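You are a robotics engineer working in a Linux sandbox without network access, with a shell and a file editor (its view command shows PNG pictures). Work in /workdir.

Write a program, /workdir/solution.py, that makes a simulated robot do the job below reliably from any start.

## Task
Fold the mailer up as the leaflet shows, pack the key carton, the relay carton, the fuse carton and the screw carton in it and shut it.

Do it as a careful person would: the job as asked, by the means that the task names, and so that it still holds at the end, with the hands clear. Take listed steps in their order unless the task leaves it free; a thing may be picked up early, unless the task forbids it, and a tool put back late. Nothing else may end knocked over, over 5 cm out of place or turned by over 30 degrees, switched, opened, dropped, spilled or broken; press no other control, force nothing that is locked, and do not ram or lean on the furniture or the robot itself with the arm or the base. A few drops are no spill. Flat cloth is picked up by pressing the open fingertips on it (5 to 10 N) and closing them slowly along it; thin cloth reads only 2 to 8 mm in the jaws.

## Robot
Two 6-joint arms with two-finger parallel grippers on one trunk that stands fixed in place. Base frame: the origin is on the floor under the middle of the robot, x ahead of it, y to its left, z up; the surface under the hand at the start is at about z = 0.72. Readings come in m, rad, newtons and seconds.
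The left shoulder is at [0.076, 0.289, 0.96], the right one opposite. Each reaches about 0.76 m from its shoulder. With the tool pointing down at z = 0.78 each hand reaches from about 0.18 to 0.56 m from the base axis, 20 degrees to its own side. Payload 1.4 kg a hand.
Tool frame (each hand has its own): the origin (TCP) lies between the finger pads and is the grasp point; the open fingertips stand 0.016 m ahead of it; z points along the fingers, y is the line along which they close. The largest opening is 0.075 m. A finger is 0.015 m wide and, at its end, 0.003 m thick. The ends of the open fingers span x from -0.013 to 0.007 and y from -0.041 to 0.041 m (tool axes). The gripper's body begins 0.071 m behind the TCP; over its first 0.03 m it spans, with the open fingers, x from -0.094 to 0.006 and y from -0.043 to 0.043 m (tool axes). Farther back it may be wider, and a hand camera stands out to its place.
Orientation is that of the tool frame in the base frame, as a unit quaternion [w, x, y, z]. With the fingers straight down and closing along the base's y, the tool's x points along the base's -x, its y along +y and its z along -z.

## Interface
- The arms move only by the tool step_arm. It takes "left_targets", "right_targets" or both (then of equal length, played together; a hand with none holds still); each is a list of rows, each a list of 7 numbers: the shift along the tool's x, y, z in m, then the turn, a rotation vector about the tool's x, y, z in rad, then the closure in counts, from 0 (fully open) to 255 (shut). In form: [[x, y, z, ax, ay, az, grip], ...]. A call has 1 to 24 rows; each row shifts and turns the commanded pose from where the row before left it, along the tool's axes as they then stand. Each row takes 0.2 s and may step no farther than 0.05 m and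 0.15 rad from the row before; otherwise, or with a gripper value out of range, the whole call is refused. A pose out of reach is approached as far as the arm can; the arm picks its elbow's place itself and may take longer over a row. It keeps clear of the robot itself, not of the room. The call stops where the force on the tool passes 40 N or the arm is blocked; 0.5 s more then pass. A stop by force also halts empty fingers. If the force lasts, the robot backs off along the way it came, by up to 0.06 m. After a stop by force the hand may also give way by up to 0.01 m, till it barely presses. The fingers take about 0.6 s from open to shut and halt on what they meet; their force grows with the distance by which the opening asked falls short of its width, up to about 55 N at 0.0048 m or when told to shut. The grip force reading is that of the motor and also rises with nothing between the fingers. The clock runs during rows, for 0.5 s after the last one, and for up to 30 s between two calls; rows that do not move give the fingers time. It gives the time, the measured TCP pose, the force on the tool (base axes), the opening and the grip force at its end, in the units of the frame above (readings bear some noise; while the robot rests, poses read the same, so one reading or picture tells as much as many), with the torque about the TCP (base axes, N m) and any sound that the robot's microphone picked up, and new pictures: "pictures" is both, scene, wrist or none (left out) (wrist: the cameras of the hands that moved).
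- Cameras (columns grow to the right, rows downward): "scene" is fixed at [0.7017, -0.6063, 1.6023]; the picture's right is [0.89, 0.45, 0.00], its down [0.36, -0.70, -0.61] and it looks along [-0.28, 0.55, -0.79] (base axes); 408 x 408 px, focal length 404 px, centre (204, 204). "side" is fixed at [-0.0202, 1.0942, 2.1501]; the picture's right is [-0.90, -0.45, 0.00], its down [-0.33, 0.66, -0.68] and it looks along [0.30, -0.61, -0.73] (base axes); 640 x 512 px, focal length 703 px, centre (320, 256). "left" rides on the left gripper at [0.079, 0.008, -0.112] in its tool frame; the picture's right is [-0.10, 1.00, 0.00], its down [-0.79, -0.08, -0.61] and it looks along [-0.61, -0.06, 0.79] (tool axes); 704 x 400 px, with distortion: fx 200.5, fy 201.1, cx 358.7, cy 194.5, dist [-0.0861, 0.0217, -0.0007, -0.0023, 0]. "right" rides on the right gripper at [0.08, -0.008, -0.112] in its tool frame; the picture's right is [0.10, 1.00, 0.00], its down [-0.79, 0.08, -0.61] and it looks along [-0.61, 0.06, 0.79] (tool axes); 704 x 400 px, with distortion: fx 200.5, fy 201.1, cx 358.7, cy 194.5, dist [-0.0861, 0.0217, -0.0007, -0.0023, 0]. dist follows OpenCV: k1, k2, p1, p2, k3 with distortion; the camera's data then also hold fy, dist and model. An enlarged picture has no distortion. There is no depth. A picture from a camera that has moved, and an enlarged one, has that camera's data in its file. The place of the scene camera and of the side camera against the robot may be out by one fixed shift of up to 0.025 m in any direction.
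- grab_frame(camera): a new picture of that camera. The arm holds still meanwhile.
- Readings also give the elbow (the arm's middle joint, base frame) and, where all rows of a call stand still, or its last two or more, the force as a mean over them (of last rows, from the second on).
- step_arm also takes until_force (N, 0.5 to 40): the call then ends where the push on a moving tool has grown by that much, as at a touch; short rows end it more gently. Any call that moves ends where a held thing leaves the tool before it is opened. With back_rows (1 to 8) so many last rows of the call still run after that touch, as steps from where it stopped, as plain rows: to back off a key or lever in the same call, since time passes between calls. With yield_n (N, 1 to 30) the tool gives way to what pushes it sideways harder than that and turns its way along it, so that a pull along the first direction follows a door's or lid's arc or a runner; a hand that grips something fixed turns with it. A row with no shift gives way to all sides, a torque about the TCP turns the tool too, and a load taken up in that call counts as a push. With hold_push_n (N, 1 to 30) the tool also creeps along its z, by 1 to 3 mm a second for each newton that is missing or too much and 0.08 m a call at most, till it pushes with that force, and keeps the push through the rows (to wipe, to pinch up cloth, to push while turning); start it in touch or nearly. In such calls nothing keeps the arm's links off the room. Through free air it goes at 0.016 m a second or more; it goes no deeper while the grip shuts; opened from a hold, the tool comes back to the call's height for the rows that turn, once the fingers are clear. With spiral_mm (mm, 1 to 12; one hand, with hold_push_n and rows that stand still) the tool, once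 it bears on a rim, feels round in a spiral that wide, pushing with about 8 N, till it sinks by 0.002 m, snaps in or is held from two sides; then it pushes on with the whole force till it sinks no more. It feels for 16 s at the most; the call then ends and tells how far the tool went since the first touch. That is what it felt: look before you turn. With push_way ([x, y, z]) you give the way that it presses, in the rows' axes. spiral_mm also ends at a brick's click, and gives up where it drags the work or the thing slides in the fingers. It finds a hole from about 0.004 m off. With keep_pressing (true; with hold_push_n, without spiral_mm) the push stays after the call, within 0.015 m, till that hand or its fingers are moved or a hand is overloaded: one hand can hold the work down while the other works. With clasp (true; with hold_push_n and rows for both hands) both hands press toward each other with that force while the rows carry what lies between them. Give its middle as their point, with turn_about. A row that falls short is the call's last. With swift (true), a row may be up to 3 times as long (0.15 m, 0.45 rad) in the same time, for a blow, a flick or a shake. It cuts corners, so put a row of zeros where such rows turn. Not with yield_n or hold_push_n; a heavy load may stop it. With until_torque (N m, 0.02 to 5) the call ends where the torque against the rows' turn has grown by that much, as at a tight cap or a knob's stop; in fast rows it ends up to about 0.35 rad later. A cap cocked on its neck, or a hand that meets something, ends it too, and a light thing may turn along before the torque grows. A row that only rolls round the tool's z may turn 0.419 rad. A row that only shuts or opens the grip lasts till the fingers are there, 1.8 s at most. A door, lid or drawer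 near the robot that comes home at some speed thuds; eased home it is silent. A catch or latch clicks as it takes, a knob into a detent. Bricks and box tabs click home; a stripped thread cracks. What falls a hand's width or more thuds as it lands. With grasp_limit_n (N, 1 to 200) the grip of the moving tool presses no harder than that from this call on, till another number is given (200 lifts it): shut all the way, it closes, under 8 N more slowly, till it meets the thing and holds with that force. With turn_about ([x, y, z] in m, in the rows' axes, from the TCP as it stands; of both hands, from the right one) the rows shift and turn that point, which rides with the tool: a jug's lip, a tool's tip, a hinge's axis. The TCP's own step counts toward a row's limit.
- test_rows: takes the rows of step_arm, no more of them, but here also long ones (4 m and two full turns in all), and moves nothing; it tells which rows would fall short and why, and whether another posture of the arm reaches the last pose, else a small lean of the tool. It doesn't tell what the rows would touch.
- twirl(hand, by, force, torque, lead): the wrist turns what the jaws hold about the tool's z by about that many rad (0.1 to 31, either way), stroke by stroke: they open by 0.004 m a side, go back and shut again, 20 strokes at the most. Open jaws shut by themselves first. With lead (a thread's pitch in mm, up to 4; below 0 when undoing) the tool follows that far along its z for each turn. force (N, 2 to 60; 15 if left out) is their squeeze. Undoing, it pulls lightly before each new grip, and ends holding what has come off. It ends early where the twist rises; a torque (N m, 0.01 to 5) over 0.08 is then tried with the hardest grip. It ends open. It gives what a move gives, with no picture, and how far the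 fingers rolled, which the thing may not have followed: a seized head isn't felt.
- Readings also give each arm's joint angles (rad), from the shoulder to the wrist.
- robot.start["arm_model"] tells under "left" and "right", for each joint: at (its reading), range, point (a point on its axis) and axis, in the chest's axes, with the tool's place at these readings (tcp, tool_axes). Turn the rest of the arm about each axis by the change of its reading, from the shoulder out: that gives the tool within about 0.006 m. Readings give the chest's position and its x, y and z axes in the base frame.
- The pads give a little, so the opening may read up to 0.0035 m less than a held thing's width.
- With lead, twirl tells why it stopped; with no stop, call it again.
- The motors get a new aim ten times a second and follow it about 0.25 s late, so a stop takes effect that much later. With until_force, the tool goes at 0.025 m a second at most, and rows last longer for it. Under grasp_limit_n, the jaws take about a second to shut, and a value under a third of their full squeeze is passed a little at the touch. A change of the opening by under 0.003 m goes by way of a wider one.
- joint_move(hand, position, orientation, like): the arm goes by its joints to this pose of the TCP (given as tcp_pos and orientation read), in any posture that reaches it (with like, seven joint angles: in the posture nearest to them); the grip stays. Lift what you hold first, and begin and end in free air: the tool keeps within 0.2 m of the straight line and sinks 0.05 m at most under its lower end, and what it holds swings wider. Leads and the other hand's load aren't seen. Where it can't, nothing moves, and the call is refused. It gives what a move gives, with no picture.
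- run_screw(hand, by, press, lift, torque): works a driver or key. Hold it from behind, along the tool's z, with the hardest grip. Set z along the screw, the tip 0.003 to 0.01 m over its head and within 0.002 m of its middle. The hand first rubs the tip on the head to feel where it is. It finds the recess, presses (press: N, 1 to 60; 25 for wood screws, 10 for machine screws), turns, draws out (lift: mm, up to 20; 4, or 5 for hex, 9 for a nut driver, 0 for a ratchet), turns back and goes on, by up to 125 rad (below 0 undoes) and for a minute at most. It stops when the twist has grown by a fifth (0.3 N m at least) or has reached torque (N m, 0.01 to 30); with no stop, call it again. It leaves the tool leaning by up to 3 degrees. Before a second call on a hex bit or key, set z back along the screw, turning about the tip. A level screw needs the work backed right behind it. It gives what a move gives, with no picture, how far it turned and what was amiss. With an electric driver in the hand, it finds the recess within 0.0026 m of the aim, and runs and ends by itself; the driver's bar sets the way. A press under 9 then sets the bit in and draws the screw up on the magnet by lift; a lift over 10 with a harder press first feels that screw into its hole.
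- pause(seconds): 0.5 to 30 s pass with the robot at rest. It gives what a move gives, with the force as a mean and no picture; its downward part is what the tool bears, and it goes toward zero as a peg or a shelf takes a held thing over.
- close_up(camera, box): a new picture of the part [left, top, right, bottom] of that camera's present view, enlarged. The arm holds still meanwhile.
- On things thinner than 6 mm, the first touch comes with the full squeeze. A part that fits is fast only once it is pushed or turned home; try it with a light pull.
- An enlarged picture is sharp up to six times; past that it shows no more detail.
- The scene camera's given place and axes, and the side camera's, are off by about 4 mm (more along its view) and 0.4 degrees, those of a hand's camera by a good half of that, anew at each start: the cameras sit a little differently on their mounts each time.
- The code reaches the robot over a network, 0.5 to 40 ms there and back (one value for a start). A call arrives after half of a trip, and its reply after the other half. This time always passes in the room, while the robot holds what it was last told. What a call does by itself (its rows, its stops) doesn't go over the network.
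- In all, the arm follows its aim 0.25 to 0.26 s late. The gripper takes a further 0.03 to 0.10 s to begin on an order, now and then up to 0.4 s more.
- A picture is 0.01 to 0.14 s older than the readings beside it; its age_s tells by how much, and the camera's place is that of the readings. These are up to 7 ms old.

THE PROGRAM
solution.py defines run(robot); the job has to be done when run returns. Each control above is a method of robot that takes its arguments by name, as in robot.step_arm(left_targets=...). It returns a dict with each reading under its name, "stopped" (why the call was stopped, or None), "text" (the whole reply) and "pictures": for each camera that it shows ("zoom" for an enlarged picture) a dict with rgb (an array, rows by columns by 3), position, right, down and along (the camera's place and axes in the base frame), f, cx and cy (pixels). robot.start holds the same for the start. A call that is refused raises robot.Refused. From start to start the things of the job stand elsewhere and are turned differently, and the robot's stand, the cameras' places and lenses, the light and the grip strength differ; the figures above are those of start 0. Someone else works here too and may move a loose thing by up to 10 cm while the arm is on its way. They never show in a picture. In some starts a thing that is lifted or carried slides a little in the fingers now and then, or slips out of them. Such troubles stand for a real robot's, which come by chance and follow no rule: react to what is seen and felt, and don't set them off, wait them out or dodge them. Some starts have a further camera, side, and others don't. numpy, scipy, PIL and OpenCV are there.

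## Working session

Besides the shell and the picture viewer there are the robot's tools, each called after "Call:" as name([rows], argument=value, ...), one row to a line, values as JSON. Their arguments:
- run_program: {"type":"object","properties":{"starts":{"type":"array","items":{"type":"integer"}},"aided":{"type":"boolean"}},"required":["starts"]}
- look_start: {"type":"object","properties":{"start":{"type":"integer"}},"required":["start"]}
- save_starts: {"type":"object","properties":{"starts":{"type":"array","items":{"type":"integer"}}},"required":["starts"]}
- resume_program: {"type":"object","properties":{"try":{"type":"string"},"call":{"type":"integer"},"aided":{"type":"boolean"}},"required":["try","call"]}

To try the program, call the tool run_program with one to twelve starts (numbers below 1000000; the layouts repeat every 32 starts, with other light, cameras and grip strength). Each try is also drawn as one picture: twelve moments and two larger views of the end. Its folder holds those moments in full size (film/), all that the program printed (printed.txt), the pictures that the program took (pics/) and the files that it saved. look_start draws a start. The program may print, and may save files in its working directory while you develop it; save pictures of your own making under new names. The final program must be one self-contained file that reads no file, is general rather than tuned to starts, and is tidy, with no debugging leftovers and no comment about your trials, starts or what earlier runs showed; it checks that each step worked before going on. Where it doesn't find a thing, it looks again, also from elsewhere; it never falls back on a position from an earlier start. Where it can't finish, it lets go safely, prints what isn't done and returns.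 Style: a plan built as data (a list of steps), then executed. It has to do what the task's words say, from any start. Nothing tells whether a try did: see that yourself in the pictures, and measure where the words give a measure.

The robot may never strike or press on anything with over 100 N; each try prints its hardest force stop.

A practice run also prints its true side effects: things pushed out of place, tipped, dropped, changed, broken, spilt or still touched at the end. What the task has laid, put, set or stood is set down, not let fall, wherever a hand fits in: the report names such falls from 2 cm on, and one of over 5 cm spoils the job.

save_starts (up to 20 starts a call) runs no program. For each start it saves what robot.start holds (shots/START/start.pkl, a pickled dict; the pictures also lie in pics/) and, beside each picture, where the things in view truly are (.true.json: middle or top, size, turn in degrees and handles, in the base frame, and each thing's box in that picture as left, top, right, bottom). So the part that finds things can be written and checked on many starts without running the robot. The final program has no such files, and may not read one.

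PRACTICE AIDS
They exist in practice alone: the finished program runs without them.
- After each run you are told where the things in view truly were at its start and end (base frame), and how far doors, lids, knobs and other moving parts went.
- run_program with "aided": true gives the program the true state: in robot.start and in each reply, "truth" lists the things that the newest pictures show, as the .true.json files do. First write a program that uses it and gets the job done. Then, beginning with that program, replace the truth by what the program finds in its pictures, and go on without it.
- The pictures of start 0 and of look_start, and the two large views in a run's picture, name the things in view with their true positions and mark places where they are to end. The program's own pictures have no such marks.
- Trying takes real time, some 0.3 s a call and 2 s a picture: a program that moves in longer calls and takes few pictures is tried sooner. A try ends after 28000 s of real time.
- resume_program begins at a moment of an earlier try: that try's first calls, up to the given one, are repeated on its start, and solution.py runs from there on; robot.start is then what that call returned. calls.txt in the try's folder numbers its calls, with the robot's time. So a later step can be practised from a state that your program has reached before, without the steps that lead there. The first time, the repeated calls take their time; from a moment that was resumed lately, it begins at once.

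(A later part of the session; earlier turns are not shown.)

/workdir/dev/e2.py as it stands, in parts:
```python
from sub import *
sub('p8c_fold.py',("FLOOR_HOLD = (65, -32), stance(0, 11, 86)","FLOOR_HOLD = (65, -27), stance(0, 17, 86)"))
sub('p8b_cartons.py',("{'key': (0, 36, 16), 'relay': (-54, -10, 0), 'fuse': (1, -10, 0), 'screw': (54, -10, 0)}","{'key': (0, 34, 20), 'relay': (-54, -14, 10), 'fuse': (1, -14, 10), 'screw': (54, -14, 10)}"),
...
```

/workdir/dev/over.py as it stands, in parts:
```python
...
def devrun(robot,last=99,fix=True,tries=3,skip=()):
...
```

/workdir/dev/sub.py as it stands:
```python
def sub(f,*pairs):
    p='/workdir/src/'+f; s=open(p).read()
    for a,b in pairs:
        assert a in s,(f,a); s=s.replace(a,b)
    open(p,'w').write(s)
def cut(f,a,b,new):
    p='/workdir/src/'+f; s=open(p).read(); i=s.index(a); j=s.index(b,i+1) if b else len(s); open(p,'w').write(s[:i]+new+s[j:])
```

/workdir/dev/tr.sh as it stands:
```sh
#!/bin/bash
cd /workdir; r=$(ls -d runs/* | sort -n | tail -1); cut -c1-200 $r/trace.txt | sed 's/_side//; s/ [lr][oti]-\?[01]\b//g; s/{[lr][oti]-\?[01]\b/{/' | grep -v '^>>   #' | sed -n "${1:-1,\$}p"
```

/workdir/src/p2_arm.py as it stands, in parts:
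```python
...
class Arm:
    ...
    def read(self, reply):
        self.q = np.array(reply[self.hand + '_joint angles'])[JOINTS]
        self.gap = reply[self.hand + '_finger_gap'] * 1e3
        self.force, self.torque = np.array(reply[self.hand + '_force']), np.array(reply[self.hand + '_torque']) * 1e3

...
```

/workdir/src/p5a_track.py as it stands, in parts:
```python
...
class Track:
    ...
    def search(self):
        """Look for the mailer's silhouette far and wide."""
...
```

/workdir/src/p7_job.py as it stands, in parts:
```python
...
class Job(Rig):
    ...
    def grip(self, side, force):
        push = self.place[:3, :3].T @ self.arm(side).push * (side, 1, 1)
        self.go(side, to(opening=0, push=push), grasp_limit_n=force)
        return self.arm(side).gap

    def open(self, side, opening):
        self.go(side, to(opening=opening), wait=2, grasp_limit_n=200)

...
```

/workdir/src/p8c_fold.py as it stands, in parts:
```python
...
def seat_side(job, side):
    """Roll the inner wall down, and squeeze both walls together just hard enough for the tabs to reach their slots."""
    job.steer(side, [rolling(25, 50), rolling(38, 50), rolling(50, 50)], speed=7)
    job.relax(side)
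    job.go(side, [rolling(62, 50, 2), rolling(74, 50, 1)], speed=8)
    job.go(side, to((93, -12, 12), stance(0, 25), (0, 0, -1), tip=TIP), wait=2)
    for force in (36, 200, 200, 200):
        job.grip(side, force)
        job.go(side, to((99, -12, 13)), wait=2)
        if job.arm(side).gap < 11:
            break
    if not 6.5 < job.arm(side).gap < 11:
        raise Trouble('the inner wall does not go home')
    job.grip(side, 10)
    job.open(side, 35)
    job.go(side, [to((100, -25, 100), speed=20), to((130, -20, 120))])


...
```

```bash
cd /workdir; sed -n '/== 19/,/FAIL/p' runs/086_start67/trace.txt | cut -c1-200 | head -50; echo; sed -n '/== 19/,/== 21/p' runs/080_start60/trace.txt | cut -c1-200 | head -40; uptime
```

```text
== 19 fold the right side wall up and lock it
#195 437s raise_side:224 R[261,-18,38] e[-3,-6,-1] F[0,-1,1] 
#196 441s raise_side:225 R[103,-15,93] e[2,-3,-1] F[2,0,-2] 
#197 442s raise_side:226 R[80,-16,88] e[-4,-4,1] F[1,0,4] 
#198 443s raise_side:226 R[74,-15,79] e[-5,-3,-2] F[0,1,4] 
#199 444s raise_side:226 R[80,-16,69] e[4,-4,-5] F[0,0,2] 
#200 445s raise_side:226 R[81,-15,66] e[7,-3,-2] F[2,-4,8] 
#201 446s raise_side:226 R[79,-14,64] e[6,-2,3] F[3,-4,10] 
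#202 447s raise_side:228 R[68,-12,58] e[3,0,0] F[4,-4,11] 
#203 448s raise_side:228 R[56,-13,46] e[0,-1,-7] F[1,-1,1] 
#204 449s seat_side:252 R[51,-12,43] e[0,0,-1] F[2,-1,3] 
#205 450s seat_side:252 R[56,-11,36] e[0,1,1] F[1,0,2] 
#206 451s seat_side:252 R[63,-8,28] e[0,4,1] F[1,-1,3] 
#207 453s seat_side:254 R[83,-8,22] e[2,4,5] F[1,1,5] 
#208 454s seat_side:255 R[93,-7,22] e[0,5,10] F[2,-1,8] 
#209 455s seat_side:257 R[94,-7,22] e[1,5,10] F[6,-4,15] gap22.2 
#210 456s seat_side:258 R[98,-8,22] e[-1,4,9] F[3,-2,6] gap16.3 
#211 457s seat_side:257 R[101,-8,22] e[2,4,9] F[1,0,5] gap8.5 
#212 458s seat_side:258 R[101,-8,22] e[2,4,9] F[1,0,4] gap8.4 
#213 459s seat_side:263 R[101,-8,22] e[2,4,9] F[1,0,4] gap8.4 
#214 461s seat_side:264 R[98,-9,21] e[-1,3,8] F[0,1,1] 
#215 463s seat_side:265 R[129,-23,120] e[-1,-3,0] F[0,1,-1] 
#216 467s fold_side:286 L[-202,-31,119] e[-2,-1,-1] F[0,0,0] 
#217 468s fold_side:286 R[201,-33,120] e[1,-4,0] F[-1,-1,0] L[-201,-31,118] e[-1,0,-2] F[0,1,0] 
>>   see#219 0.67/622 mv[5,1],-0.3 d[-9,3],1.4 F86 B87 ro64(52) BAD [rt56] [ri60]
>> 19 fold_side(1,) #194-219 FAIL the right outer panel stands at 64 degrees
== 19 fold the right side wall up and lock it
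#229 486s stand_side:237 R[160,-15,25] e[1,-3,-2] F[0,0,1] L[-66,-30,4] e[-1,-3,2] F[0,1,23] 
#230 489s stand_side:238 R[102,-17,56] e[-2,-5,-1] F[3,-2,0] 
#231 490s stand_side:239 R[103,-17,56] e[-3,-5,0] F[1,2,0] 
#232 492s stand_side:240 R[54,-18,57] e[6,-6,-5] F[1,-3,2] 
#233 493s stand_side:240 R[49,-18,50] e[2,-6,-3] F[1,-1,2] 
#234 494s seat_side:252 R[52,-16,42] e[1,-4,-3] F[0,-1,1] gap54.5 
#235 495s seat_side:252 R[59,-14,33] e[3,-2,-2] F[1,-2,1] 
#236 496s seat_side:252 R[64,-11,27] e[1,1,0] F[0,-1,0] 
#237 497s seat_side:254 R[82,-15,16] e[1,-3,-1] F[-1,0,2] 
#238 498s seat_side:255 R[92,-16,10] e[-1,-4,-2] F[-1,1,0] 
#239 500s seat_side:257 R[98,-17,9] e[5,-5,-3] F[2,-1,3] gap8.6 
#240 501s seat_side:258 R[99,-15,10] e[0,-3,-3] F[0,2,-4] gap8.5 
#241 502s seat_side:263 R[99,-15,10] e[0,-3,-3] F[-1,1,-4] gap8.5 
#242 504s seat_side:264 R[99,-16,10] e[0,-4,-3] F[0,0,0] 
#243 506s seat_side:265 R[129,-24,120] e[-1,-4,0] F[-1,-1,-1] 
#244 510s fold_side:286 L[-202,-31,121] e[-2,-1,1] F[0,0,0] 
#245 512s fold_side:286 R[200,-32,118] e[0,-4,-2] F[-1,-1,0] L[-200,-30,121] e[-1,2,1] F[1,1,0] 
>>   see#247 0.69/625 mv[0,0],-0.1 d[-10,3],1.4 F87 B87 ro67(52) BAD [rt54] [ri62]
>> 19 fold_side(1,) #228-247 FAIL the right outer panel stands at 67 degrees
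== 19 fold the right side wall up and lock it
#257 528s stand_side:237 R[160,-16,24] e[1,-4,-3] F[1,0,1] L[-65,-31,4] e[0,-4,2] F[1,0,23] 
#258 532s stand_side:238 R[101,-16,57] e[-2,-4,1] F[3,-1,0] 
#259 533s stand_side:239 R[103,-16,57] e[-3,-4,1] F[2,0,0] 

== 19 fold the right side wall up and lock it
#219 464s raise_side:224 R[263,-14,41] e[-1,-2,0] F[0,0,1]  {lo34 ri1 lt1 rt1 li1 ro33 d[2,-2],-0.2}
#221 467s raise_side:225 R[101,-14,94] e[-1,-2,1] F[2,0,-1]  {ri3 rt4 lo34 ro90 d[2,-2],-0.2}
#223 469s raise_side:226 R[78,-13,90] e[-6,-1,3] F[1,0,5]  {ri13 rt37 ro90 lo34 d[2,-2],-0.2}
#225 470s raise_side:226 R[76,-12,82] e[-3,0,0] F[-1,0,5]  {rt54 ri11 ro90 lo34 d[2,-2],-0.2}
#227 471s raise_side:226 R[79,-13,71] e[4,-1,-4] F[0,0,3]  {rt84 ro81 ri11 lo34 d[2,-2],-0.2}
#229 472s raise_side:226 R[79,-12,66] e[6,0,-1] F[2,-1,6]  {rt93 ro80 ri12 lo34 lt1 d[2,-2],-0.2}
#231 473s raise_side:226 R[79,-12,65] e[5,0,4] F[3,-2,10]  {rt89 ro81 ri18 lo34 lt1 d[2,-2],-0.2}
#233 474s raise_side:228 R[64,-11,57] e[-1,1,0] F[3,-3,8]  {rt90 ri19 ro91 lo34 lt1 d[2,-2],-0.2}
#235 475s raise_side:228 R[56,-12,51] e[0,0,-2] F[1,-1,4]  {rt92 ri21 ro91 lo34 lt1 d[2,-2],-0.2}
#237 476s seat_side:255 R[52,-13,42] e[1,-1,-3] F[1,0,3]  {ri22 rt98 ro90 lo34 lt1 d[2,-2],-0.2}
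#239 477s seat_side:255 R[53,-13,34] e[-3,-1,-1] F[0,-2,2]  {ri30 rt99 ro90 lo34 lt1 d[2,-2],-0.2}
#241 478s seat_side:255 R[64,-13,27] e[1,-1,0] F[-2,1,4]  {ri44 ro90 rt99 lo34 lt1 d[2,-2],-0.2}
#243 479s seat_side:257 R[79,-10,23] e[-3,2,6] F[-1,-3,11]  {ri62 ro90 rt98 lo34 lt1 d[2,-2],-0.2}
#245 480s seat_side:258 R[90,-11,16] e[-3,1,2] F[0,-2,6]  {ri64 ro89 rt98 lo34 lt1 d[2,-2],-0.2}
#247 482s seat_side:259 R[96,-11,16] e[3,1,2] F[2,0,6] gap8.7  {ro90 ri110 rt70 lo34 lt1 d[2,-2],-0.2}
#249 484s seat_side:261 R[99,-11,16] e[0,1,1] F[0,1,0] gap8.7  {ro90 ri111 rt70 lo34 lt1 d[2,-2],-0.2}
#251 484s seat_side:266 R[99,-11,16] e[0,1,1] F[-2,1,0] gap8.7  {ro90 ri111 rt70 lo34 lt1 d[2,-2],-0.2}
#253 486s seat_side:271 R[98,-11,16] e[-1,1,2] F[-2,0,13] gap8.7  {ro90 ri111 rt69 lo34 lt1 d[2,-2],-0.2}
#255 487s seat_side:271 R[97,-11,15] e[-2,1,1] F[-1,-2,18] gap8.7  {ro90 ri111 rt69 lo34 lt1 d[2,-2],-0.2}
#257 488s seat_side:271 R[97,-12,15] e[-2,0,2] F[0,-1,22] gap8.7  {ro90 ri111 rt70 lo34 lt1 d[2,-2],-0.2}
#259 490s seat_side:271 R[98,-14,13] e[-1,-2,0] F[-1,-3,24] gap8.7  {ro90 ri110 rt70 lo34 lt1 d[2,-2],-0.2}
#261 491s seat_side:271 R[98,-15,11] e[-1,-3,-1] F[-1,-1,26] gap8.7  {ro90 ri110 rt70 lo34 lt1 d[2,-2],-0.2}
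>> 19 fold_side(1,) #218-262 FAIL the tabs did not click
>>     rfe90 ro90 ri110 lfe90 rt70 rbe90 F87 lo34 lbe88  d[2,-2],-0.2
#265 494s - L[-63,-32,3] e[0,-3,1] F[-1,-2,4] R[98,-11,16] e[-1,1,5] F[1,-4,8] gap8.7 
#266 495s - L[-64,-32,3] e[-1,-4,1] F[-1,-2,4] R[100,-15,11] e[1,-3,-1] F[-1,-1,1] 
#267 497s - L[-64,-35,75] e[-1,0,-1] F[-1,-1,0] R[99,-24,85] e[0,1,1] F[1,0,-1] 
#268 499s - R[99,-23,131] e[0,2,1] F[1,0,0] L[-64,-36,129] e[0,-1,-1] F[0,1,-1] 
#269 501s - R[201,-25,119] e[1,0,-1] F[-1,-1,1] L[-202,-32,121] e[-3,2,1] F[0,1,-1] 
>>   see#271 0.72/679 mv[2,3],-0.4 d[4,1],-0.7 ro95(90) rt61(69) OVR ri20(109) OVR 
>> END 2 271
 05:57:38 up 11:43,  0 users,  load average: 0.14, 0.08, 0.12
```

```bash
cd /workdir; for r in 081 082; do grep -h "seat_side\|press_ridge\|fold_side\|==" runs/${r}_start60/trace.txt | sed 's/ l[oti][0-9]* / /g' | cut -c1-170 | head -46; done; sed -n '/def .*seat\|def .*lock\|def .*roll/,/^def /p' dev/ops.py | head -80
```

```text
== 19 fold the right side wall up and lock it
#228 476s seat_side:252 R[49,-8,46] e[-2,4,1] F[1,-1,5]  {ri32 rt83 ro91 lt1 d[2,-2],-0.2}
#230 477s seat_side:252 R[56,-15,30] e[0,-3,-5] F[0,0,1]  {ri36 ro88 rt98 lt1 d[2,-2],-0.2}
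#232 478s seat_side:252 R[64,-15,25] e[1,-3,-3] F[-2,0,2]  {ri46 ro89 rt98 lt1 d[2,-2],-0.2}
#234 479s seat_side:254 R[78,-13,21] e[-3,-1,4] F[-2,-2,6]  {ri62 ro90 rt98 lt1 d[2,-2],-0.2}
>>   #236 seat_side:255 left the tool
#237 481s seat_side:255 R[90,-12,20] e[-3,0,8] F[1,-2,10]  {ri62 ro90 rt98 lt1 d[2,-2],-0.2}
#239 482s seat_side:257 R[90,-12,19] e[-3,0,7] F[2,-3,11] gap24.9  {ri64 ro90 rt96 lt1 d[2,-2],-0.2}
#241 484s seat_side:258 R[92,-12,20] e[-7,0,7] F[-2,-1,5] gap24.1  {ri66 ro89 rt96 lt1 d[2,-2],-0.2}
#243 484s seat_side:257 R[92,-12,20] e[-7,0,7] F[1,-2,7] gap23.0  {ri72 ro89 rt92 lt1 d[2,-2],-0.2}
#245 486s seat_side:258 R[93,-12,20] e[-6,0,7] F[1,-1,8] gap21.3  {ri78 ro89 rt88 lt1 d[2,-2],-0.2}
#247 487s seat_side:257 R[94,-13,20] e[-5,-1,7] F[2,-2,6] gap19.5  {ri85 ro90 rt82 lt1 d[2,-2],-0.2}
#249 488s seat_side:258 R[94,-12,20] e[-5,0,7] F[0,-2,6] gap19.0  {ri86 ro90 rt81 lt1 d[2,-2],-0.2}
#251 489s seat_side:257 R[99,-12,19] e[0,0,6] F[0,-2,4] gap9.0  {ro90 ri108 rt72 lt1 d[2,-2],-0.2}
#253 490s seat_side:258 R[99,-12,19] e[0,0,6] F[-1,0,3] gap8.6  {ro90 ri108 rt72 lt1 d[2,-2],-0.2}
#255 492s seat_side:263 R[99,-12,19] e[0,0,6] F[0,-1,0]  {ro90 ri100 rt79 lt1 d[2,-2],-0.2}
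#257 494s seat_side:264 R[131,-20,119] e[1,0,-1] F[0,1,-2]  {lo34 rt79 ro90 ri100 d[2,-2],-0.2}
#259 498s fold_side:282 L[-201,-32,117] e[-1,-2,-3] F[0,1,-1] 
#260 500s fold_side:282 R[202,-27,119] e[2,-1,-1] F[0,-2,0] L[-200,-36,117] e[-1,-1,-3] F[-1,1,0] 
#265 507s press_ridge:270 R[97,-4,66] e[0,-2,0] F[1,1,18]  | heard: click, click {rt80 ri99 ro90 lt1 d[5,1],-0.7}
#267 509s press_ridge:271 R[98,-6,65] e[1,-4,-1] F[2,0,23]  {rt81 ri98 ro90 lt1 d[5,1],-0.7}
#269 511s press_ridge:272 R[96,-2,110] e[-1,0,0] F[0,1,0]  {rt82 ri97 ro90 d[5,1],-0.7}
#271 514s fold_side:286 R[200,-23,119] e[-1,1,-1] F[-1,-1,0] L[-201,-35,118] e[-2,1,-2] F[-1,-1,0] 
>> 19 fold_side #218 514s
== 20 fold the left side wall up and lock it
#281 532s seat_side:252 L[-51,-11,45] e[0,1,1] F[-2,-2,2]  {li15 lo90 ri97 ro90 rt82 d[5,1],-0.7}
#283 533s seat_side:252 L[-56,-10,37] e[0,2,2] F[-1,0,2]  {li25 lo90 ri97 ro90 rt82 d[5,1],-0.7}
#285 534s seat_side:252 L[-64,-9,29] e[-1,3,2] F[0,0,1] gap41.0  {li38 lt99 ri97 ro90 rt82 d[5,1],-0.7}
>>   #287 seat_side:254 left the tool
#288 537s seat_side:254 L[-82,-7,22] e[-1,5,5] F[0,0,5]  {li61 lt98 ri97 ro90 rt82 d[5,1],-0.7}
#290 539s seat_side:255 L[-92,-7,23] e[1,5,11] F[-1,-2,7]  {li61 lt98 ri97 ro90 rt82 d[5,1],-0.7}
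#292 540s seat_side:257 L[-92,-7,23] e[1,5,11] F[-2,-1,8] gap24.7  {li64 lt96 ri97 ro90 rt82 d[5,1],-0.7}
#294 542s seat_side:258 L[-95,-6,23] e[4,6,10] F[0,-1,3] gap23.0  {li68 lt94 ri97 ro90 rt82 d[5,1],-0.7}
#296 542s seat_side:257 L[-95,-6,22] e[4,6,9] F[-2,-1,5] gap22.7  {li72 lt91 ri97 ro90 rt82 d[5,1],-0.7}
#298 544s seat_side:258 L[-95,-6,22] e[4,6,9] F[-1,0,3] gap22.4  {li72 lt91 ri97 ro90 rt82 d[5,1],-0.7}
#300 545s seat_side:257 L[-95,-6,22] e[4,6,9] F[-1,-1,5] gap21.4  {li77 lt86 ri97 ro90 rt82 d[5,1],-0.7}
#302 546s seat_side:258 L[-96,-6,23] e[3,6,10] F[-2,-3,8] gap18.9  {li87 lt80 ri97 ro90 rt82 d[5,1],-0.7}
#304 548s seat_side:257 L[-96,-7,23] e[3,5,10] F[-2,-1,6] gap18.1  {li90 lt78 ri97 ro90 rt82 d[5,1],-0.7}
#306 549s seat_side:258 L[-96,-7,23] e[3,5,10] F[-3,-2,7] gap15.9  {li97 lt74 ri97 ro90 rt82 d[5,1],-0.7}
#308 550s seat_side:257 L[-100,-7,22] e[-1,5,9] F[1,0,3] gap8.5  {li107 lt74 ri97 ro90 rt82 d[4,1],-0.7}
#310 551s seat_side:258 L[-100,-7,22] e[-1,5,9] F[0,0,3] gap8.5  {li107 lt74 ri97 ro90 rt82 d[4,1],-0.7}
#312 553s seat_side:263 L[-100,-7,22] e[-1,5,9] F[0,0,1]  {li100 lt79 ri97 ro90 rt82 d[4,1],-0.7}
#314 555s seat_side:264 L[-131,-18,121] e[-1,2,1] F[1,2,0]  {ri97 ro90 rt82 lo90 d[4,1],-0.7}
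#316 559s fold_side:282 R[202,-32,117] e[2,-2,-3] F[0,-1,0] 
#317 561s fold_side:282 R[202,-26,118] e[1,-2,-2] F[1,-1,-1] L[-202,-36,118] e[-3,0,-2] F[-1,-2,0] 
#322 568s press_ridge:270 L[-99,-2,66] e[-2,0,0] F[1,0,14]  | heard: click, click {lt90 lo90 rt82 ro90 d[2,2],-0.6}
== 21 bring the box in front of the robot
== 22 pack the key carton
== 23 pack the relay carton
== 23 pack the relay carton
== 24 pack the fuse carton
== 25 pack the screw carton
== 26 fold the right wing
== 27 fold the left wing and the tuck flap
== 28 swing the lid down
== 29 press the lid shut
== 27 fold the left wing and the tuck flap
== 27 fold the left wing and the tuck flap
def side_seat(x,s,tag):
    A(x,s,to((93,-12,14),ori(0,25),tip=TIP,push=(0,0,-1)),tag='centre',wait=2); grip(x,s,200)
    for k in range(5):
        A(x,s,to((99,-12,15)),tag='centre',wait=3)
        if x.arms[HN[s]].gap<11 or hasattr(x,'dry'): break
    else: raise Trouble('not seated')
    grip(x,s,7)
    for F in (12,15,18,21,24):
        z=x.tip(HN[s])[2]
        A(x,s,to((99,-12,z-2),push=(0,0,-F)),tag='down',wait=2)
        if hasattr(x,'dry') or 'click' in x.r['text'] or z<10: break
    A(x,s,to((99,-12,x.tip(HN[s])[2]+1)),tag='ease'); pic(x,s,tag+'6')
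    A(x,s,to(opening=35),tag='open',wait=2,grasp_limit_n=200)
    A(x,s,to((100,-25,100),speed=20),tag='up',wait=2); pic(x,s,tag+'7')
    x.ang=x.ang|{HN[s]+' '+n:90 for n in('outer','top','inner')}
def ridge(x,s,tag):
```

```bash
cd /workdir; cat > solution.py <<'E'
import sys; sys.path.insert(0,'/workdir/dev'); from over import *
SPY[:]=[('seat_side','press_ridge'),('outer','top','inner')]
def run(robot): devrun(robot,fix=False,tries=2,last=19)
E
```

```text
(no output)
```

Call:
resume_program(try="085_start67", call=185, aided=true)

```text
start 67: the program ran to its end; ended at 519 s after 89 calls; force stops 0; side effects: none; picture: runs/087_start67/film.png
truly, at the start (base frame, m): mailer middle [0.421, -0.014, 0.721], turned -101.0 degrees; key carton middle [0.454, 0.414, 0.728], turned 159.0 degrees; mailer inside top [0.424, -0.014, 0.723], turned -101.0 degrees; relay carton middle [0.42, 0.281, 0.73], turned -128.0 degrees; fuse carton middle [0.438, -0.319, 0.728], turned 115.0 degrees; screw carton middle [0.549, -0.362, 0.728], turned -89.0 degrees; mailer left front ear middle [0.355, 0.129, 0.721], turned to -0.0 degrees (shut 90.0, open 0.0); mailer right front ear middle [0.306, -0.121, 0.721], turned to -0.0 degrees (shut 90.0, open 0.0); mailer right outer wall middle [0.395, -0.146, 0.721], turned to 0.0 degrees (shut 90.0, open 0.0); mailer right wall top middle [0.388, -0.18, 0.721], turned to 0.0 degrees (shut 90.0, open 0.0); mailer right inner wall middle [0.382, -0.214, 0.721], turned to 0.0 degrees (shut 90.0, open 0.0); mailer left outer wall middle [0.446, 0.119, 0.721], turned to 0.0 degrees (shut 90.0, open 0.0); mailer left wall top middle [0.453, 0.153, 0.721], turned to 0.0 degrees (shut 90.0, open 0.0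); mailer front wall middle [0.329, 0.004, 0.721], turned to 0.0 degrees (shut 90.0, open 0.0); mailer left inner wall middle [0.459, 0.187, 0.721], turned to 0.0 degrees (shut 90.0, open 0.0); mailer right back ear middle [0.486, -0.156, 0.721], turned to 0.0 degrees (shut 90.0, open 0.0)
truly, at the end (base frame, m): mailer middle [0.393, -0.078, 0.721], turned -92.0 degrees; key carton middle [0.454, 0.414, 0.728], turned 159.0 degrees; mailer inside top [0.397, -0.078, 0.723], turned -92.0 degrees; relay carton middle [0.444, 0.288, 0.73], turned -46.0 degrees; fuse carton middle [0.466, -0.398, 0.728], turned 178.0 degrees; screw carton middle [0.34, -0.47, 0.728], turned 42.0 degrees; mailer left inner wall middle [0.4, 0.108, 0.779], turned to 1.2 degrees (shut 90.0, open 0.0); mailer right wall top middle [0.388, -0.219, 0.774], turned to 53.7 degrees (shut 90.0, open 0.0); mailer left wall top middle [0.399, 0.081, 0.758], turned to 1.2 degrees (shut 90.0, open 0.0); mailer right inner wall middle [0.389, -0.188, 0.784], turned to 62.7 degrees (shut 90.0, open 0.0); mailer left lid wing middle [0.465, 0.035, 0.845], turned to 0.0 degrees (shut 90.0, open 0.0); mailer right lid wing middle [0.457, -0.196, 0.845], turned to -1.5 degrees (shut 90.0, open 0.0); mailer right outer wall middle [0.389, -0.201, 0.746], turned to 51.8 degrees (shut 90.0, open 0.0); mailer left outer wall middle [0.398, 0.052, 0.739], turned to 33.6 degrees (shut 90.0, open 0.0); mailer left front ear middle [0.361, 0.023, 0.753], turned to 89.9 degrees (shut 90.0, open 0.0); mailer right front ear middle [0.354, -0.177, 0.753], turned to 88.3 degrees (shut 90.0, open 0.0)
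truly, parts that move: mailer left front ear turns from 90 (shut) to 0 (open) degrees: -0 at the start, -0 to 90 on the way, 89.9 at the end; mailer right front ear turns from 90 (shut) to 0 (open) degrees: -0 at the start, -0 to 111.6 on the way, 88.3 at the end; mailer right outer wall turns from 90 (shut) to 0 (open) degrees: 0 at the start, 0 to 90.4 on the way, 51.8 at the end; mailer right wall top turns from 90 (shut) to 0 (open) degrees: 0 at the start, 0 to 99.3 on the way, 53.7 at the end; mailer right inner wall turns from 90 (shut) to 0 (open) degrees: 0 at the start, 0 to 111.2 on the way, 62.7 at the end; mailer left outer wall turns from 90 (shut) to 0 (open) degrees: 0 at the start, 0 to 33.8 on the way, 33.6 at the end; mailer left wall top turns from 90 (shut) to 0 (open) degrees: 0 at the start, 0 to 1.3 on the way, 1.2 at the end; mailer front wall turns from 90 (shut) to 0 (open) degrees: 0 at the start, 0 to 91.2 on the way, 87 at the end
Could not fold the right side wall up and lock it: the right outer panel stands at 66 degrees
Could not fold the right side wall up and lock it: the right outer panel stands at 65 degrees
```

```bash
cd /workdir; dev/tr.sh | grep "seat\|ridge\|see\|FAIL" | sed 's/ lo[0-9]*//'
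```

```text
>>   see#194 0.65/266 mv[-5,0],0.4 d[-14,2],1.6 F88 B88 
#204 449s seat:252 R[51,-12,44] e[0,0,-1] F[1,-1,1]  {ri27 rt89 ro90 d[-14,2],1.6}
#206 450s seat:252 R[56,-11,36] e[0,1,1] F[1,-2,2]  {ri29 rt98 ro90 d[-14,2],1.6}
#208 451s seat:252 R[64,-11,28] e[1,1,1] F[1,0,3]  {ri39 ro90 rt99 d[-14,2],1.6}
#210 453s seat:254 R[84,-12,20] e[2,0,3] F[-1,0,2]  {ri71 ro89 rt92 d[-14,2],1.6}
#212 454s seat:255 R[94,-13,15] e[1,-1,3] F[1,1,5]  {ri71 ro89 rt92 d[-14,2],1.6}
#214 455s seat:257 R[99,-13,15] e[6,-1,3] F[4,-2,8] gap13.5  {ro90 ri106 rt69 d[-14,2],1.6}
#216 456s seat:258 R[102,-12,15] e[3,0,2] F[0,0,1] gap8.5  {ro90 ri111 rt69 d[-14,2],1.6}
#218 457s seat:263 R[102,-12,15] e[3,0,2] F[1,2,2] gap8.5  {ro90 ri111 rt69 d[-14,2],1.6}
#220 459s seat:264 R[98,-13,15] e[-1,-1,2] F[-1,1,0]  {ro89 ri91 rt71 d[-14,2],1.6}
#222 461s seat:265 R[130,-22,121] e[0,-2,1] F[1,0,-1]  {lo34 ri60 rt55 ro52 d[-14,2],1.6}
>>   see#227 0.68/619 mv[5,1],-0.0 d[-9,3],1.6 F87 B88 ro66(52) BAD [rt55] [ri60]
>> 19 fold(1,) #194-227 FAIL the right outer panel stands at 66 degrees
>>   see#236 0.69/628 mv[0,-1],0.0 d[-9,3],1.6 ro51 rt60(55) ri57(60) 
#242 492s seat:252 R[54,-16,41] e[4,-4,-3] F[1,-1,1]  {ri75 rt53 ro83 d[-9,3],1.6}
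#244 493s seat:252 R[57,-13,34] e[1,-1,-1] F[1,-1,1]  {ri81 ro85 rt55 d[-9,3],1.6}
#246 494s seat:252 R[64,-12,26] e[1,0,-1] F[0,0,2]  {ri80 ro87 rt66 d[-9,3],1.6}
#248 495s seat:254 R[81,-15,17] e[0,-3,0] F[-1,0,1]  {ri87 ro89 rt78 d[-9,3],1.6}
#250 496s seat:255 R[91,-17,10] e[-2,-5,-2] F[-1,-1,0]  {ri87 ro89 rt79 d[-9,3],1.6}
#252 498s seat:257 R[97,-18,9] e[4,-6,-3] F[1,0,4] gap8.6  {ro90 ri111 rt69 d[-9,3],1.6}
#254 499s seat:258 R[98,-17,10] e[-1,-5,-3] F[-1,2,-4] gap8.5  {ro90 ri111 rt69 d[-9,3],1.6}
#256 500s seat:263 R[98,-17,10] e[-1,-5,-3] F[-2,1,-3] gap8.5  {ro90 ri111 rt69 d[-9,3],1.6}
#258 502s seat:264 R[98,-17,10] e[-1,-5,-3] F[-1,0,-1]  {ro89 ri97 rt70 d[-9,3],1.6}
#260 504s seat:265 R[131,-22,120] e[1,-2,0] F[0,0,0]  {lo34 ri63 rt54 ro52 d[-9,3],1.6}
>>   see#265 0.68/624 mv[0,0],-0.1 d[-10,3],1.5 F87 B87 ro65(52) BAD [rt54] [ri63]
>> 19 fold(1,) #236-265 FAIL the right outer panel stands at 65 degrees
>>   see#274 0.69/632 mv[0,0],0.1 d[-10,3],1.6 ro50 rt60(54) BAD ri58(63) 
```

```bash
cd /workdir; python3 - <<'E'
import re
for run,a,b in (('087_start67',211,221),('087_start67',249,259),('081_start60',237,256),('080_start60',245,262)):
    t=open(f'runs/{run}/full.txt').read().split('\n\n')
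    print(run)
    for x in t:
        m=re.match(r'#(\d+)',x)
        if m and a<=int(m[1])<=b and 'right_finger_gap' in x:
            print(m[1],re.search(r'right_finger_gap: (\S+)',x)[1],re.search(r'right_grasp_force: (\S+)',x)[1],end=' | ')
    print()
E
grep -n "^21[3-9]\|^ *21[3-9]" runs/087_start67/calls.txt | cut -c1-250
```

```text
087_start67
212 0.0258 1.8 | 214 0.0135 13.2 | 216 0.0085 35.7 | 218 0.0085 35.5 | 220 0.0346 0.2 | 
087_start67
250 0.0257 0.5 | 252 0.0086 39.0 | 254 0.0085 38.5 | 256 0.0085 38.4 | 258 0.0357 0.1 | 
081_start60
237 0.0257 5.3 | 239 0.0249 12.6 | 241 0.0241 8.6 | 243 0.023 14.9 | 245 0.0213 16.1 | 247 0.0195 23.5 | 249 0.019 22.5 | 251 0.009 32.1 | 253 0.0086 31.0 | 255 0.0348 0.0 | 
080_start60
245 0.0264 8.1 | 247 0.0087 35.8 | 249 0.0087 35.2 | 251 0.0087 35.8 | 253 0.0087 35.5 | 255 0.0087 35.0 | 257 0.0087 35.6 | 259 0.0087 35.8 | 261 0.0087 35.3 | 
213:213 454.2 s grab_frame
214:214 455.3 s step_arm
215:215 455.3 s grab_frame
216:216 456.4 s step_arm
217:217 456.4 s grab_frame
218:218 457.4 s step_arm
219:219 457.4 s grab_frame
```

```bash
cd /workdir/dev; python3 - <<'E'
from sub import *
sub('p8c_fold.py',("""    job.grip(side, 10)
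    job.open(side, 35)
""","""    for opening in (12, 8):
        job.open(side, opening)
    job.go(side, to(push=(0, 0, -8)), wait=2)
    job.open(side, 35)
"""))
E
cd ..; sed -i 's/last=19/last=20/' solution.py
```

```text
(no output)
```

Call:
resume_program(try="085_start67", call=185, aided=true)

```text
start 67: the program ran to its end; ended at 527 s after 97 calls; force stops 0; side effects: none; picture: runs/088_start67/film.png
truly, at the start (base frame, m): mailer middle [0.421, -0.014, 0.721], turned -101.0 degrees; key carton middle [0.454, 0.414, 0.728], turned 159.0 degrees; mailer inside top [0.424, -0.014, 0.723], turned -101.0 degrees; relay carton middle [0.42, 0.281, 0.73], turned -128.0 degrees; fuse carton middle [0.438, -0.319, 0.728], turned 115.0 degrees; screw carton middle [0.549, -0.362, 0.728], turned -89.0 degrees; mailer left front ear middle [0.355, 0.129, 0.721], turned to -0.0 degrees (shut 90.0, open 0.0); mailer right front ear middle [0.306, -0.121, 0.721], turned to -0.0 degrees (shut 90.0, open 0.0); mailer right outer wall middle [0.395, -0.146, 0.721], turned to 0.0 degrees (shut 90.0, open 0.0); mailer right wall top middle [0.388, -0.18, 0.721], turned to 0.0 degrees (shut 90.0, open 0.0); mailer right inner wall middle [0.382, -0.214, 0.721], turned to 0.0 degrees (shut 90.0, open 0.0); mailer left outer wall middle [0.446, 0.119, 0.721], turned to 0.0 degrees (shut 90.0, open 0.0); mailer left wall top middle [0.453, 0.153, 0.721], turned to 0.0 degrees (shut 90.0, open 0.0); mailer front wall middle [0.329, 0.004, 0.721], turned to 0.0 degrees (shut 90.0, open 0.0); mailer left inner wall middle [0.459, 0.187, 0.721], turned to 0.0 degrees (shut 90.0, open 0.0); mailer right back ear middle [0.486, -0.156, 0.721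], turned to 0.0 degrees (shut 90.0, open 0.0)
truly, at the end (base frame, m): mailer middle [0.393, -0.078, 0.721], turned -92.0 degrees; key carton middle [0.454, 0.414, 0.728], turned 159.0 degrees; mailer inside top [0.397, -0.078, 0.723], turned -92.0 degrees; relay carton middle [0.444, 0.288, 0.73], turned -46.0 degrees; fuse carton middle [0.466, -0.398, 0.728], turned 178.0 degrees; screw carton middle [0.34, -0.47, 0.728], turned 42.0 degrees; mailer left inner wall middle [0.4, 0.108, 0.778], turned to 1.2 degrees (shut 90.0, open 0.0); mailer left wall top middle [0.399, 0.081, 0.758], turned to 1.2 degrees (shut 90.0, open 0.0); mailer right wall top middle [0.389, -0.178, 0.786], turned to 69.7 degrees (shut 90.0, open 0.0); mailer right lid wing middle [0.459, -0.196, 0.845], turned to -1.7 degrees (shut 90.0, open 0.0); mailer left lid wing middle [0.467, 0.035, 0.845], turned to 0.0 degrees (shut 90.0, open 0.0); mailer left outer wall middle [0.398, 0.052, 0.739], turned to 33.5 degrees (shut 90.0, open 0.0); mailer right front ear middle [0.353, -0.177, 0.754], turned to 89.6 degrees (shut 90.0, open 0.0); mailer right outer wall middle [0.389, -0.181, 0.753], turned to 89.8 degrees (shut 90.0, open 0.0); mailer left front ear middle [0.361, 0.023, 0.754], turned to 89.9 degrees (shut 90.0, open 0.0); mailer right inner wall middle [0.39, -0.174, 0.756], turned to 108.5 degrees (shut 90.0, open 0.0)
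truly, parts that move: mailer left front ear turns from 90 (shut) to 0 (open) degrees: -0 at the start, -0 to 90 on the way, 89.9 at the end; mailer right front ear turns from 90 (shut) to 0 (open) degrees: -0 at the start, -0 to 113 on the way, 89.6 at the end; mailer right outer wall turns from 90 (shut) to 0 (open) degrees: 0 at the start, 0 to 90.4 on the way, 89.8 at the end; mailer right wall top turns from 90 (shut) to 0 (open) degrees: 0 at the start, 0 to 99.3 on the way, 69.7 at the end; mailer right inner wall turns from 90 (shut) to 0 (open) degrees: 0 at the start, 0 to 111.9 on the way, 108.5 at the end; mailer left outer wall turns from 90 (shut) to 0 (open) degrees: 0 at the start, 0 to 33.8 on the way, 33.5 at the end; mailer left wall top turns from 90 (shut) to 0 (open) degrees: 0 at the start, 0 to 1.3 on the way, 1.2 at the end; mailer front wall turns from 90 (shut) to 0 (open) degrees: 0 at the start, 0 to 91.2 on the way, 86 at the end
Could not fold the right side wall up and lock it: the tabs did not click
Could not fold the right side wall up and lock it: the tabs did not click
```

```bash
cd /workdir; dev/tr.sh | grep "seat\|ridge\|see\|FAIL" | sed 's/ lo3[0-9]//; s/ d\[.*}/}/'
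```

```text
>>   see#194 0.65/268 mv[-4,0],0.4 d[-14,3],1.6 F88 B88 
#204 449s seat:252 R[51,-11,45] e[0,1,1] F[1,-2,1]  {ri26 rt89 ro90}
#206 450s seat:252 R[56,-11,36] e[0,1,1] F[1,-2,2]  {ri28 rt98 ro90}
#208 452s seat:252 R[64,-7,30] e[1,5,3] F[0,1,2] gap41.3  {ri40 ro90 rt99}
#210 453s seat:254 R[82,-8,21] e[1,4,5] F[1,-1,7]  {ri62 ro90 rt98}
#212 454s seat:255 R[93,-9,21] e[0,3,9] F[1,-2,9]  {ri62 ro90 rt98}
#214 455s seat:257 R[94,-8,22] e[1,4,10] F[5,-3,14] gap21.6  {ri79 ro90 rt85}
#216 456s seat:258 R[97,-9,22] e[-2,3,9] F[3,-2,7] gap15.9  {ri98 ro90 rt73}
#218 457s seat:257 R[101,-9,21] e[2,3,8] F[0,-1,5] gap8.3  {ri112 ro90 rt68}
#220 459s seat:258 R[102,-9,21] e[3,3,8] F[1,0,3] gap8.3  {ri112 ro90 rt68}
#222 461s seat:264 R[100,-10,21] e[1,2,8] F[2,-1,4]  {ri106 ro90 rt70}
#224 462s seat:264 R[101,-10,21] e[2,2,8] F[2,1,5]  {ri111 ro90 rt69}
#226 463s seat:265 R[101,-10,21] e[2,2,8] F[1,0,11]  {ri110 ro90 rt70}
#228 464s seat:266 R[101,-14,16] e[2,-2,3] F[1,0,0]  {ro90 ri109 rt69}
#230 467s seat:267 R[129,-22,120] e[-1,-2,0] F[-1,0,-2]  {lo34 rt69 ri109 ro90}
>>   see#235 0.72/667 mv[4,1],-0.1 d[-10,3],1.5 F86 B86 ro91 [rt69] [ri109]
#236 476s press_ridge:274 R[98,-6,89] e[0,-4,-1] F[1,-1,1]  {rt69 ri109 ro90}
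#238 479s press_ridge:276 R[99,-7,68] e[1,-5,2] F[2,-1,24]  {rt70 ri109 ro90}
#240 481s press_ridge:277 R[97,-5,74] e[-1,-3,0] F[0,-1,0]  {rt70 ri109 ro90}
#242 484s press_ridge:276 R[95,-6,68] e[0,-4,2] F[0,0,23]  {rt70 ri108 ro90}
#244 486s press_ridge:277 R[95,-8,73] e[-1,-6,-1] F[0,0,-2]  {rt70 ri109 ro90}
#246 487s press_ridge:278 R[95,-4,110] e[-3,-2,0] F[1,-2,-1]  {rt70 ri109 ro90}
>> 19 fold(1,) #194-248 FAIL the tabs did not click
>>   see#257 0.73/693 mv[-1,0],0.1 d[-11,3],1.6 ro93(90) rt83(70) BAD ri92(109) BAD 
>>   see#260 0.72/674 mv[0,0],0.0 d[-11,3],1.7 F86 B86 ro91 [rt70] [ri109]
#261 506s press_ridge:274 R[98,-5,89] e[0,-3,-1] F[0,-2,1]  {rt70 ri109 ro90}
#263 509s press_ridge:276 R[97,-7,68] e[-1,-5,2] F[2,-1,24]  {rt70 ri108 ro90}
#265 510s press_ridge:277 R[96,-6,75] e[-2,-4,1] F[-1,0,-1]  {rt70 ri109 ro90}
#267 513s press_ridge:276 R[97,-7,68] e[1,-5,2] F[2,-1,24]  {rt70 ri108 ro90}
#269 515s press_ridge:277 R[95,-7,71] e[0,-5,-3] F[0,0,-1]  {rt70 ri108 ro90}
#271 516s press_ridge:278 R[97,-4,110] e[-1,-2,0] F[0,0,0]  {rt70 ri108 ro90}
>> 19 fold(1,) #257-273 FAIL the tabs did not click
>>   see#282 0.72/673 mv[0,0],-0.0 d[-11,3],1.6 ro92(90) rt83(70) BAD ri92(108) BAD 
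```

```bash
cd /workdir; cat > dev/gap.py <<'E'
import re,sys,glob
run=sorted(glob.glob('/workdir/runs/*'))[-1] if sys.argv[1]=='-' else '/workdir/runs/'+sys.argv[1]; a,b=map(int,sys.argv[2:4]); h=(sys.argv[4:] or ['right'])[0]
for x in open(f'{run}/full.txt').read().split('\n\n'):
    m=re.match(r'#(\d+)',x)
    if m and a<=int(m[1])<=b and h+'_finger_gap' in x:
        print(m[1],round(float(re.search(h+r'_finger_gap: (\S+)',x)[1])*1e3,1),re.search(h+r'_grasp_force: (\S+)',x)[1],end=' | ')
print()
E
python3 dev/gap.py 088_start67 212 230; grep -l "click" runs/0[4-7]*/*.txt 2>/dev/null | head; grep -n "def grip" -A6 dev/ops.py dev/*.py | head -20
```

```text
212 25.9 4.1 | 214 21.6 32.6 | 216 15.9 33.2 | 218 8.3 45.3 | 220 8.3 45.0 | 222 12.2 3.4 | 224 9.0 14.3 | 226 9.0 14.3 | 228 34.9 0.0 | 230 34.9 0.1 | 
runs/065_start28/full.txt
runs/065_start28/log.txt
runs/068_start28/full.txt
runs/068_start28/log.txt
runs/076_start60/full.txt
runs/076_start60/trace.txt
dev/ops.py:148:def grip(x,s,F):
dev/ops.py-149-    A(x,s,to(opening=0,push=x.M[:3,:3].T@getattr(x.arms[HN[s]],'push',np.zeros(3))*(s,1,1)),tag='grip',wait=1,grasp_limit_n=F)
dev/ops.py-150-def side_lift(x,s,tag,F=4.5):
dev/ops.py-151-    A(x,s,[to((252,-12,70),ori(50,15),opening=0,tip=TIP),to((250,-12,15),speed=20),to((248,-12,2),speed=5),to((240,-12,2),push=(-2,0,0),speed=3),to((239,-12,2),push=(-F,0,0))],tag='edge',wait=2)
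dev/ops.py-152-    A(x,s,[to((176+63*cos(a),-12,2+63*sin(a)),push=np.array((-f*cos(a)-1.5*sin(a),0,1.5*cos(a)-f*sin(a)))) for a,f in((8,F),(16,F),(26,F),(36,F),(46,4),(56,3),(66,2))],speed=5,tag='lift'); pic(x,s,tag+'a')
dev/ops.py-153-    A(x,s,[to((216,-12,50)),to((232,-12,36)),to((255,-12,30),speed=15)],speed=8,tag='off'); pic(x,s,tag+'b')
dev/ops.py-154-def side_raise(x,s,tag):
--
dev/exp2.py:5:def grip(mm): return int(round(255*(1-mm/75.3)))
dev/exp2.py-6-def W(p,R=None,F=(0,0,0),g=None,tip=None,v=None): return dict(p=p,R=R,F=F,g=g,tip=tip,v=v)
dev/exp2.py-7-class X:
dev/exp2.py-8-    def __init__(s,robot,cal=None,state=None):
dev/exp2.py-9-        s.robot=robot; s.log=open('full.txt','w'); s.out=open('log.txt','w'); s.th={}; s.data=[]; s.calls=0
dev/exp2.py-10-        if state:
dev/exp2.py-11-            s.__dict__.update(pickle.load(open(state,'rb'))); s.upd(robot.start); return
--
dev/ops.py:148:def grip(x,s,F):
dev/ops.py-149-    A(x,s,to(opening=0,push=x.M[:3,:3].T@getattr(x.arms[HN[s]],'push',np.zeros(3))*(s,1,1)),tag='grip',wait=1,grasp_limit_n=F)
dev/ops.py-150-def side_lift(x,s,tag,F=4.5):
dev/ops.py-151-    A(x,s,[to((252,-12,70),ori(50,15),opening=0,tip=TIP),to((250,-12,15),speed=20),to((248,-12,2),speed=5),to((240,-12,2),push=(-2,0,0),speed=3),to((239,-12,2),push=(-F,0,0))],tag='edge',wait=2)
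```

```bash
cd /workdir/dev; python3 - <<'E'
from sub import *
sub('p8c_fold.py',("""    for opening in (12, 8):
        job.open(side, opening)
    job.go(side, to(push=(0, 0, -8)), wait=2)
    job.open(side, 35)
""","""    for slack in (.7, 1, 1.3):
        job.open(side, job.grip(side, 200) + slack)
        job.go(side, [to(push=(0, 0, -10)), to(push=(0, 0, -10)), to()], wait=2)
    job.open(side, 35)
"""))
E
cd ..
```

```text
(no output)
```

Call:
resume_program(try="085_start67", call=185, aided=true)

```text
start 67: the program ran to its end; ended at 534 s after 105 calls; force stops 0; side effects: none; picture: runs/089_start67/film.png
truly, at the start (base frame, m): mailer middle [0.421, -0.014, 0.721], turned -101.0 degrees; key carton middle [0.454, 0.414, 0.728], turned 159.0 degrees; mailer inside top [0.424, -0.014, 0.723], turned -101.0 degrees; relay carton middle [0.42, 0.281, 0.73], turned -128.0 degrees; fuse carton middle [0.438, -0.319, 0.728], turned 115.0 degrees; screw carton middle [0.549, -0.362, 0.728], turned -89.0 degrees; mailer left front ear middle [0.355, 0.129, 0.721], turned to -0.0 degrees (shut 90.0, open 0.0); mailer right front ear middle [0.306, -0.121, 0.721], turned to -0.0 degrees (shut 90.0, open 0.0); mailer right outer wall middle [0.395, -0.146, 0.721], turned to 0.0 degrees (shut 90.0, open 0.0); mailer right wall top middle [0.388, -0.18, 0.721], turned to 0.0 degrees (shut 90.0, open 0.0); mailer right inner wall middle [0.382, -0.214, 0.721], turned to 0.0 degrees (shut 90.0, open 0.0); mailer left outer wall middle [0.446, 0.119, 0.721], turned to 0.0 degrees (shut 90.0, open 0.0); mailer left wall top middle [0.453, 0.153, 0.721], turned to 0.0 degrees (shut 90.0, open 0.0); mailer front wall middle [0.329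, 0.004, 0.721], turned to 0.0 degrees (shut 90.0, open 0.0); mailer left inner wall middle [0.459, 0.187, 0.721], turned to 0.0 degrees (shut 90.0, open 0.0); mailer right back ear middle [0.486, -0.156, 0.721], turned to 0.0 degrees (shut 90.0, open 0.0)
truly, at the end (base frame, m): mailer middle [0.393, -0.078, 0.721], turned -92.0 degrees; key carton middle [0.454, 0.414, 0.728], turned 159.0 degrees; mailer inside top [0.397, -0.078, 0.723], turned -92.0 degrees; relay carton middle [0.444, 0.288, 0.73], turned -46.0 degrees; fuse carton middle [0.466, -0.398, 0.728], turned 178.0 degrees; screw carton middle [0.34, -0.47, 0.728], turned 42.0 degrees; mailer left inner wall middle [0.4, 0.108, 0.779], turned to 1.2 degrees (shut 90.0, open 0.0); mailer left wall top middle [0.399, 0.081, 0.758], turned to 1.2 degrees (shut 90.0, open 0.0); mailer right wall top middle [0.39, -0.178, 0.786], turned to 69.6 degrees (shut 90.0, open 0.0); mailer left lid wing middle [0.465, 0.035, 0.845], turned to 0.0 degrees (shut 90.0, open 0.0); mailer right lid wing middle [0.457, -0.196, 0.845], turned to -1.5 degrees (shut 90.0, open 0.0); mailer left outer wall middle [0.398, 0.052, 0.739], turned to 33.7 degrees (shut 90.0, open 0.0); mailer left front ear middle [0.361, 0.023, 0.753], turned to 89.9 degrees (shut 90.0, open 0.0); mailer right front ear middle [0.354, -0.177, 0.753], turned to 89.6 degrees (shut 90.0, open 0.0); mailer right outer wall middle [0.389, -0.181, 0.753], turned to 89.8 degrees (shut 90.0, open 0.0); mailer right inner wall middle [0.39, -0.174, 0.756], turned to 108.7 degrees (shut 90.0, open 0.0)
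truly, parts that move: mailer left front ear turns from 90 (shut) to 0 (open) degrees: -0 at the start, -0 to 90 on the way, 89.9 at the end; mailer right front ear turns from 90 (shut) to 0 (open) degrees: -0 at the start, -0 to 112.8 on the way, 89.6 at the end; mailer right outer wall turns from 90 (shut) to 0 (open) degrees: 0 at the start, 0 to 90.4 on the way, 89.8 at the end; mailer right wall top turns from 90 (shut) to 0 (open) degrees: 0 at the start, 0 to 99.4 on the way, 69.6 at the end; mailer right inner wall turns from 90 (shut) to 0 (open) degrees: 0 at the start, 0 to 110.1 on the way, 108.7 at the end; mailer left outer wall turns from 90 (shut) to 0 (open) degrees: 0 at the start, 0 to 33.8 on the way, 33.7 at the end; mailer left wall top turns from 90 (shut) to 0 (open) degrees: 0 at the start, 0 to 1.3 on the way, 1.2 at the end; mailer front wall turns from 90 (shut) to 0 (open) degrees: 0 at the start, 0 to 91.2 on the way, 87.1 at the end
Could not fold the right side wall up and lock it: the tabs did not click
Could not fold the right side wall up and lock it: the tabs did not click
```

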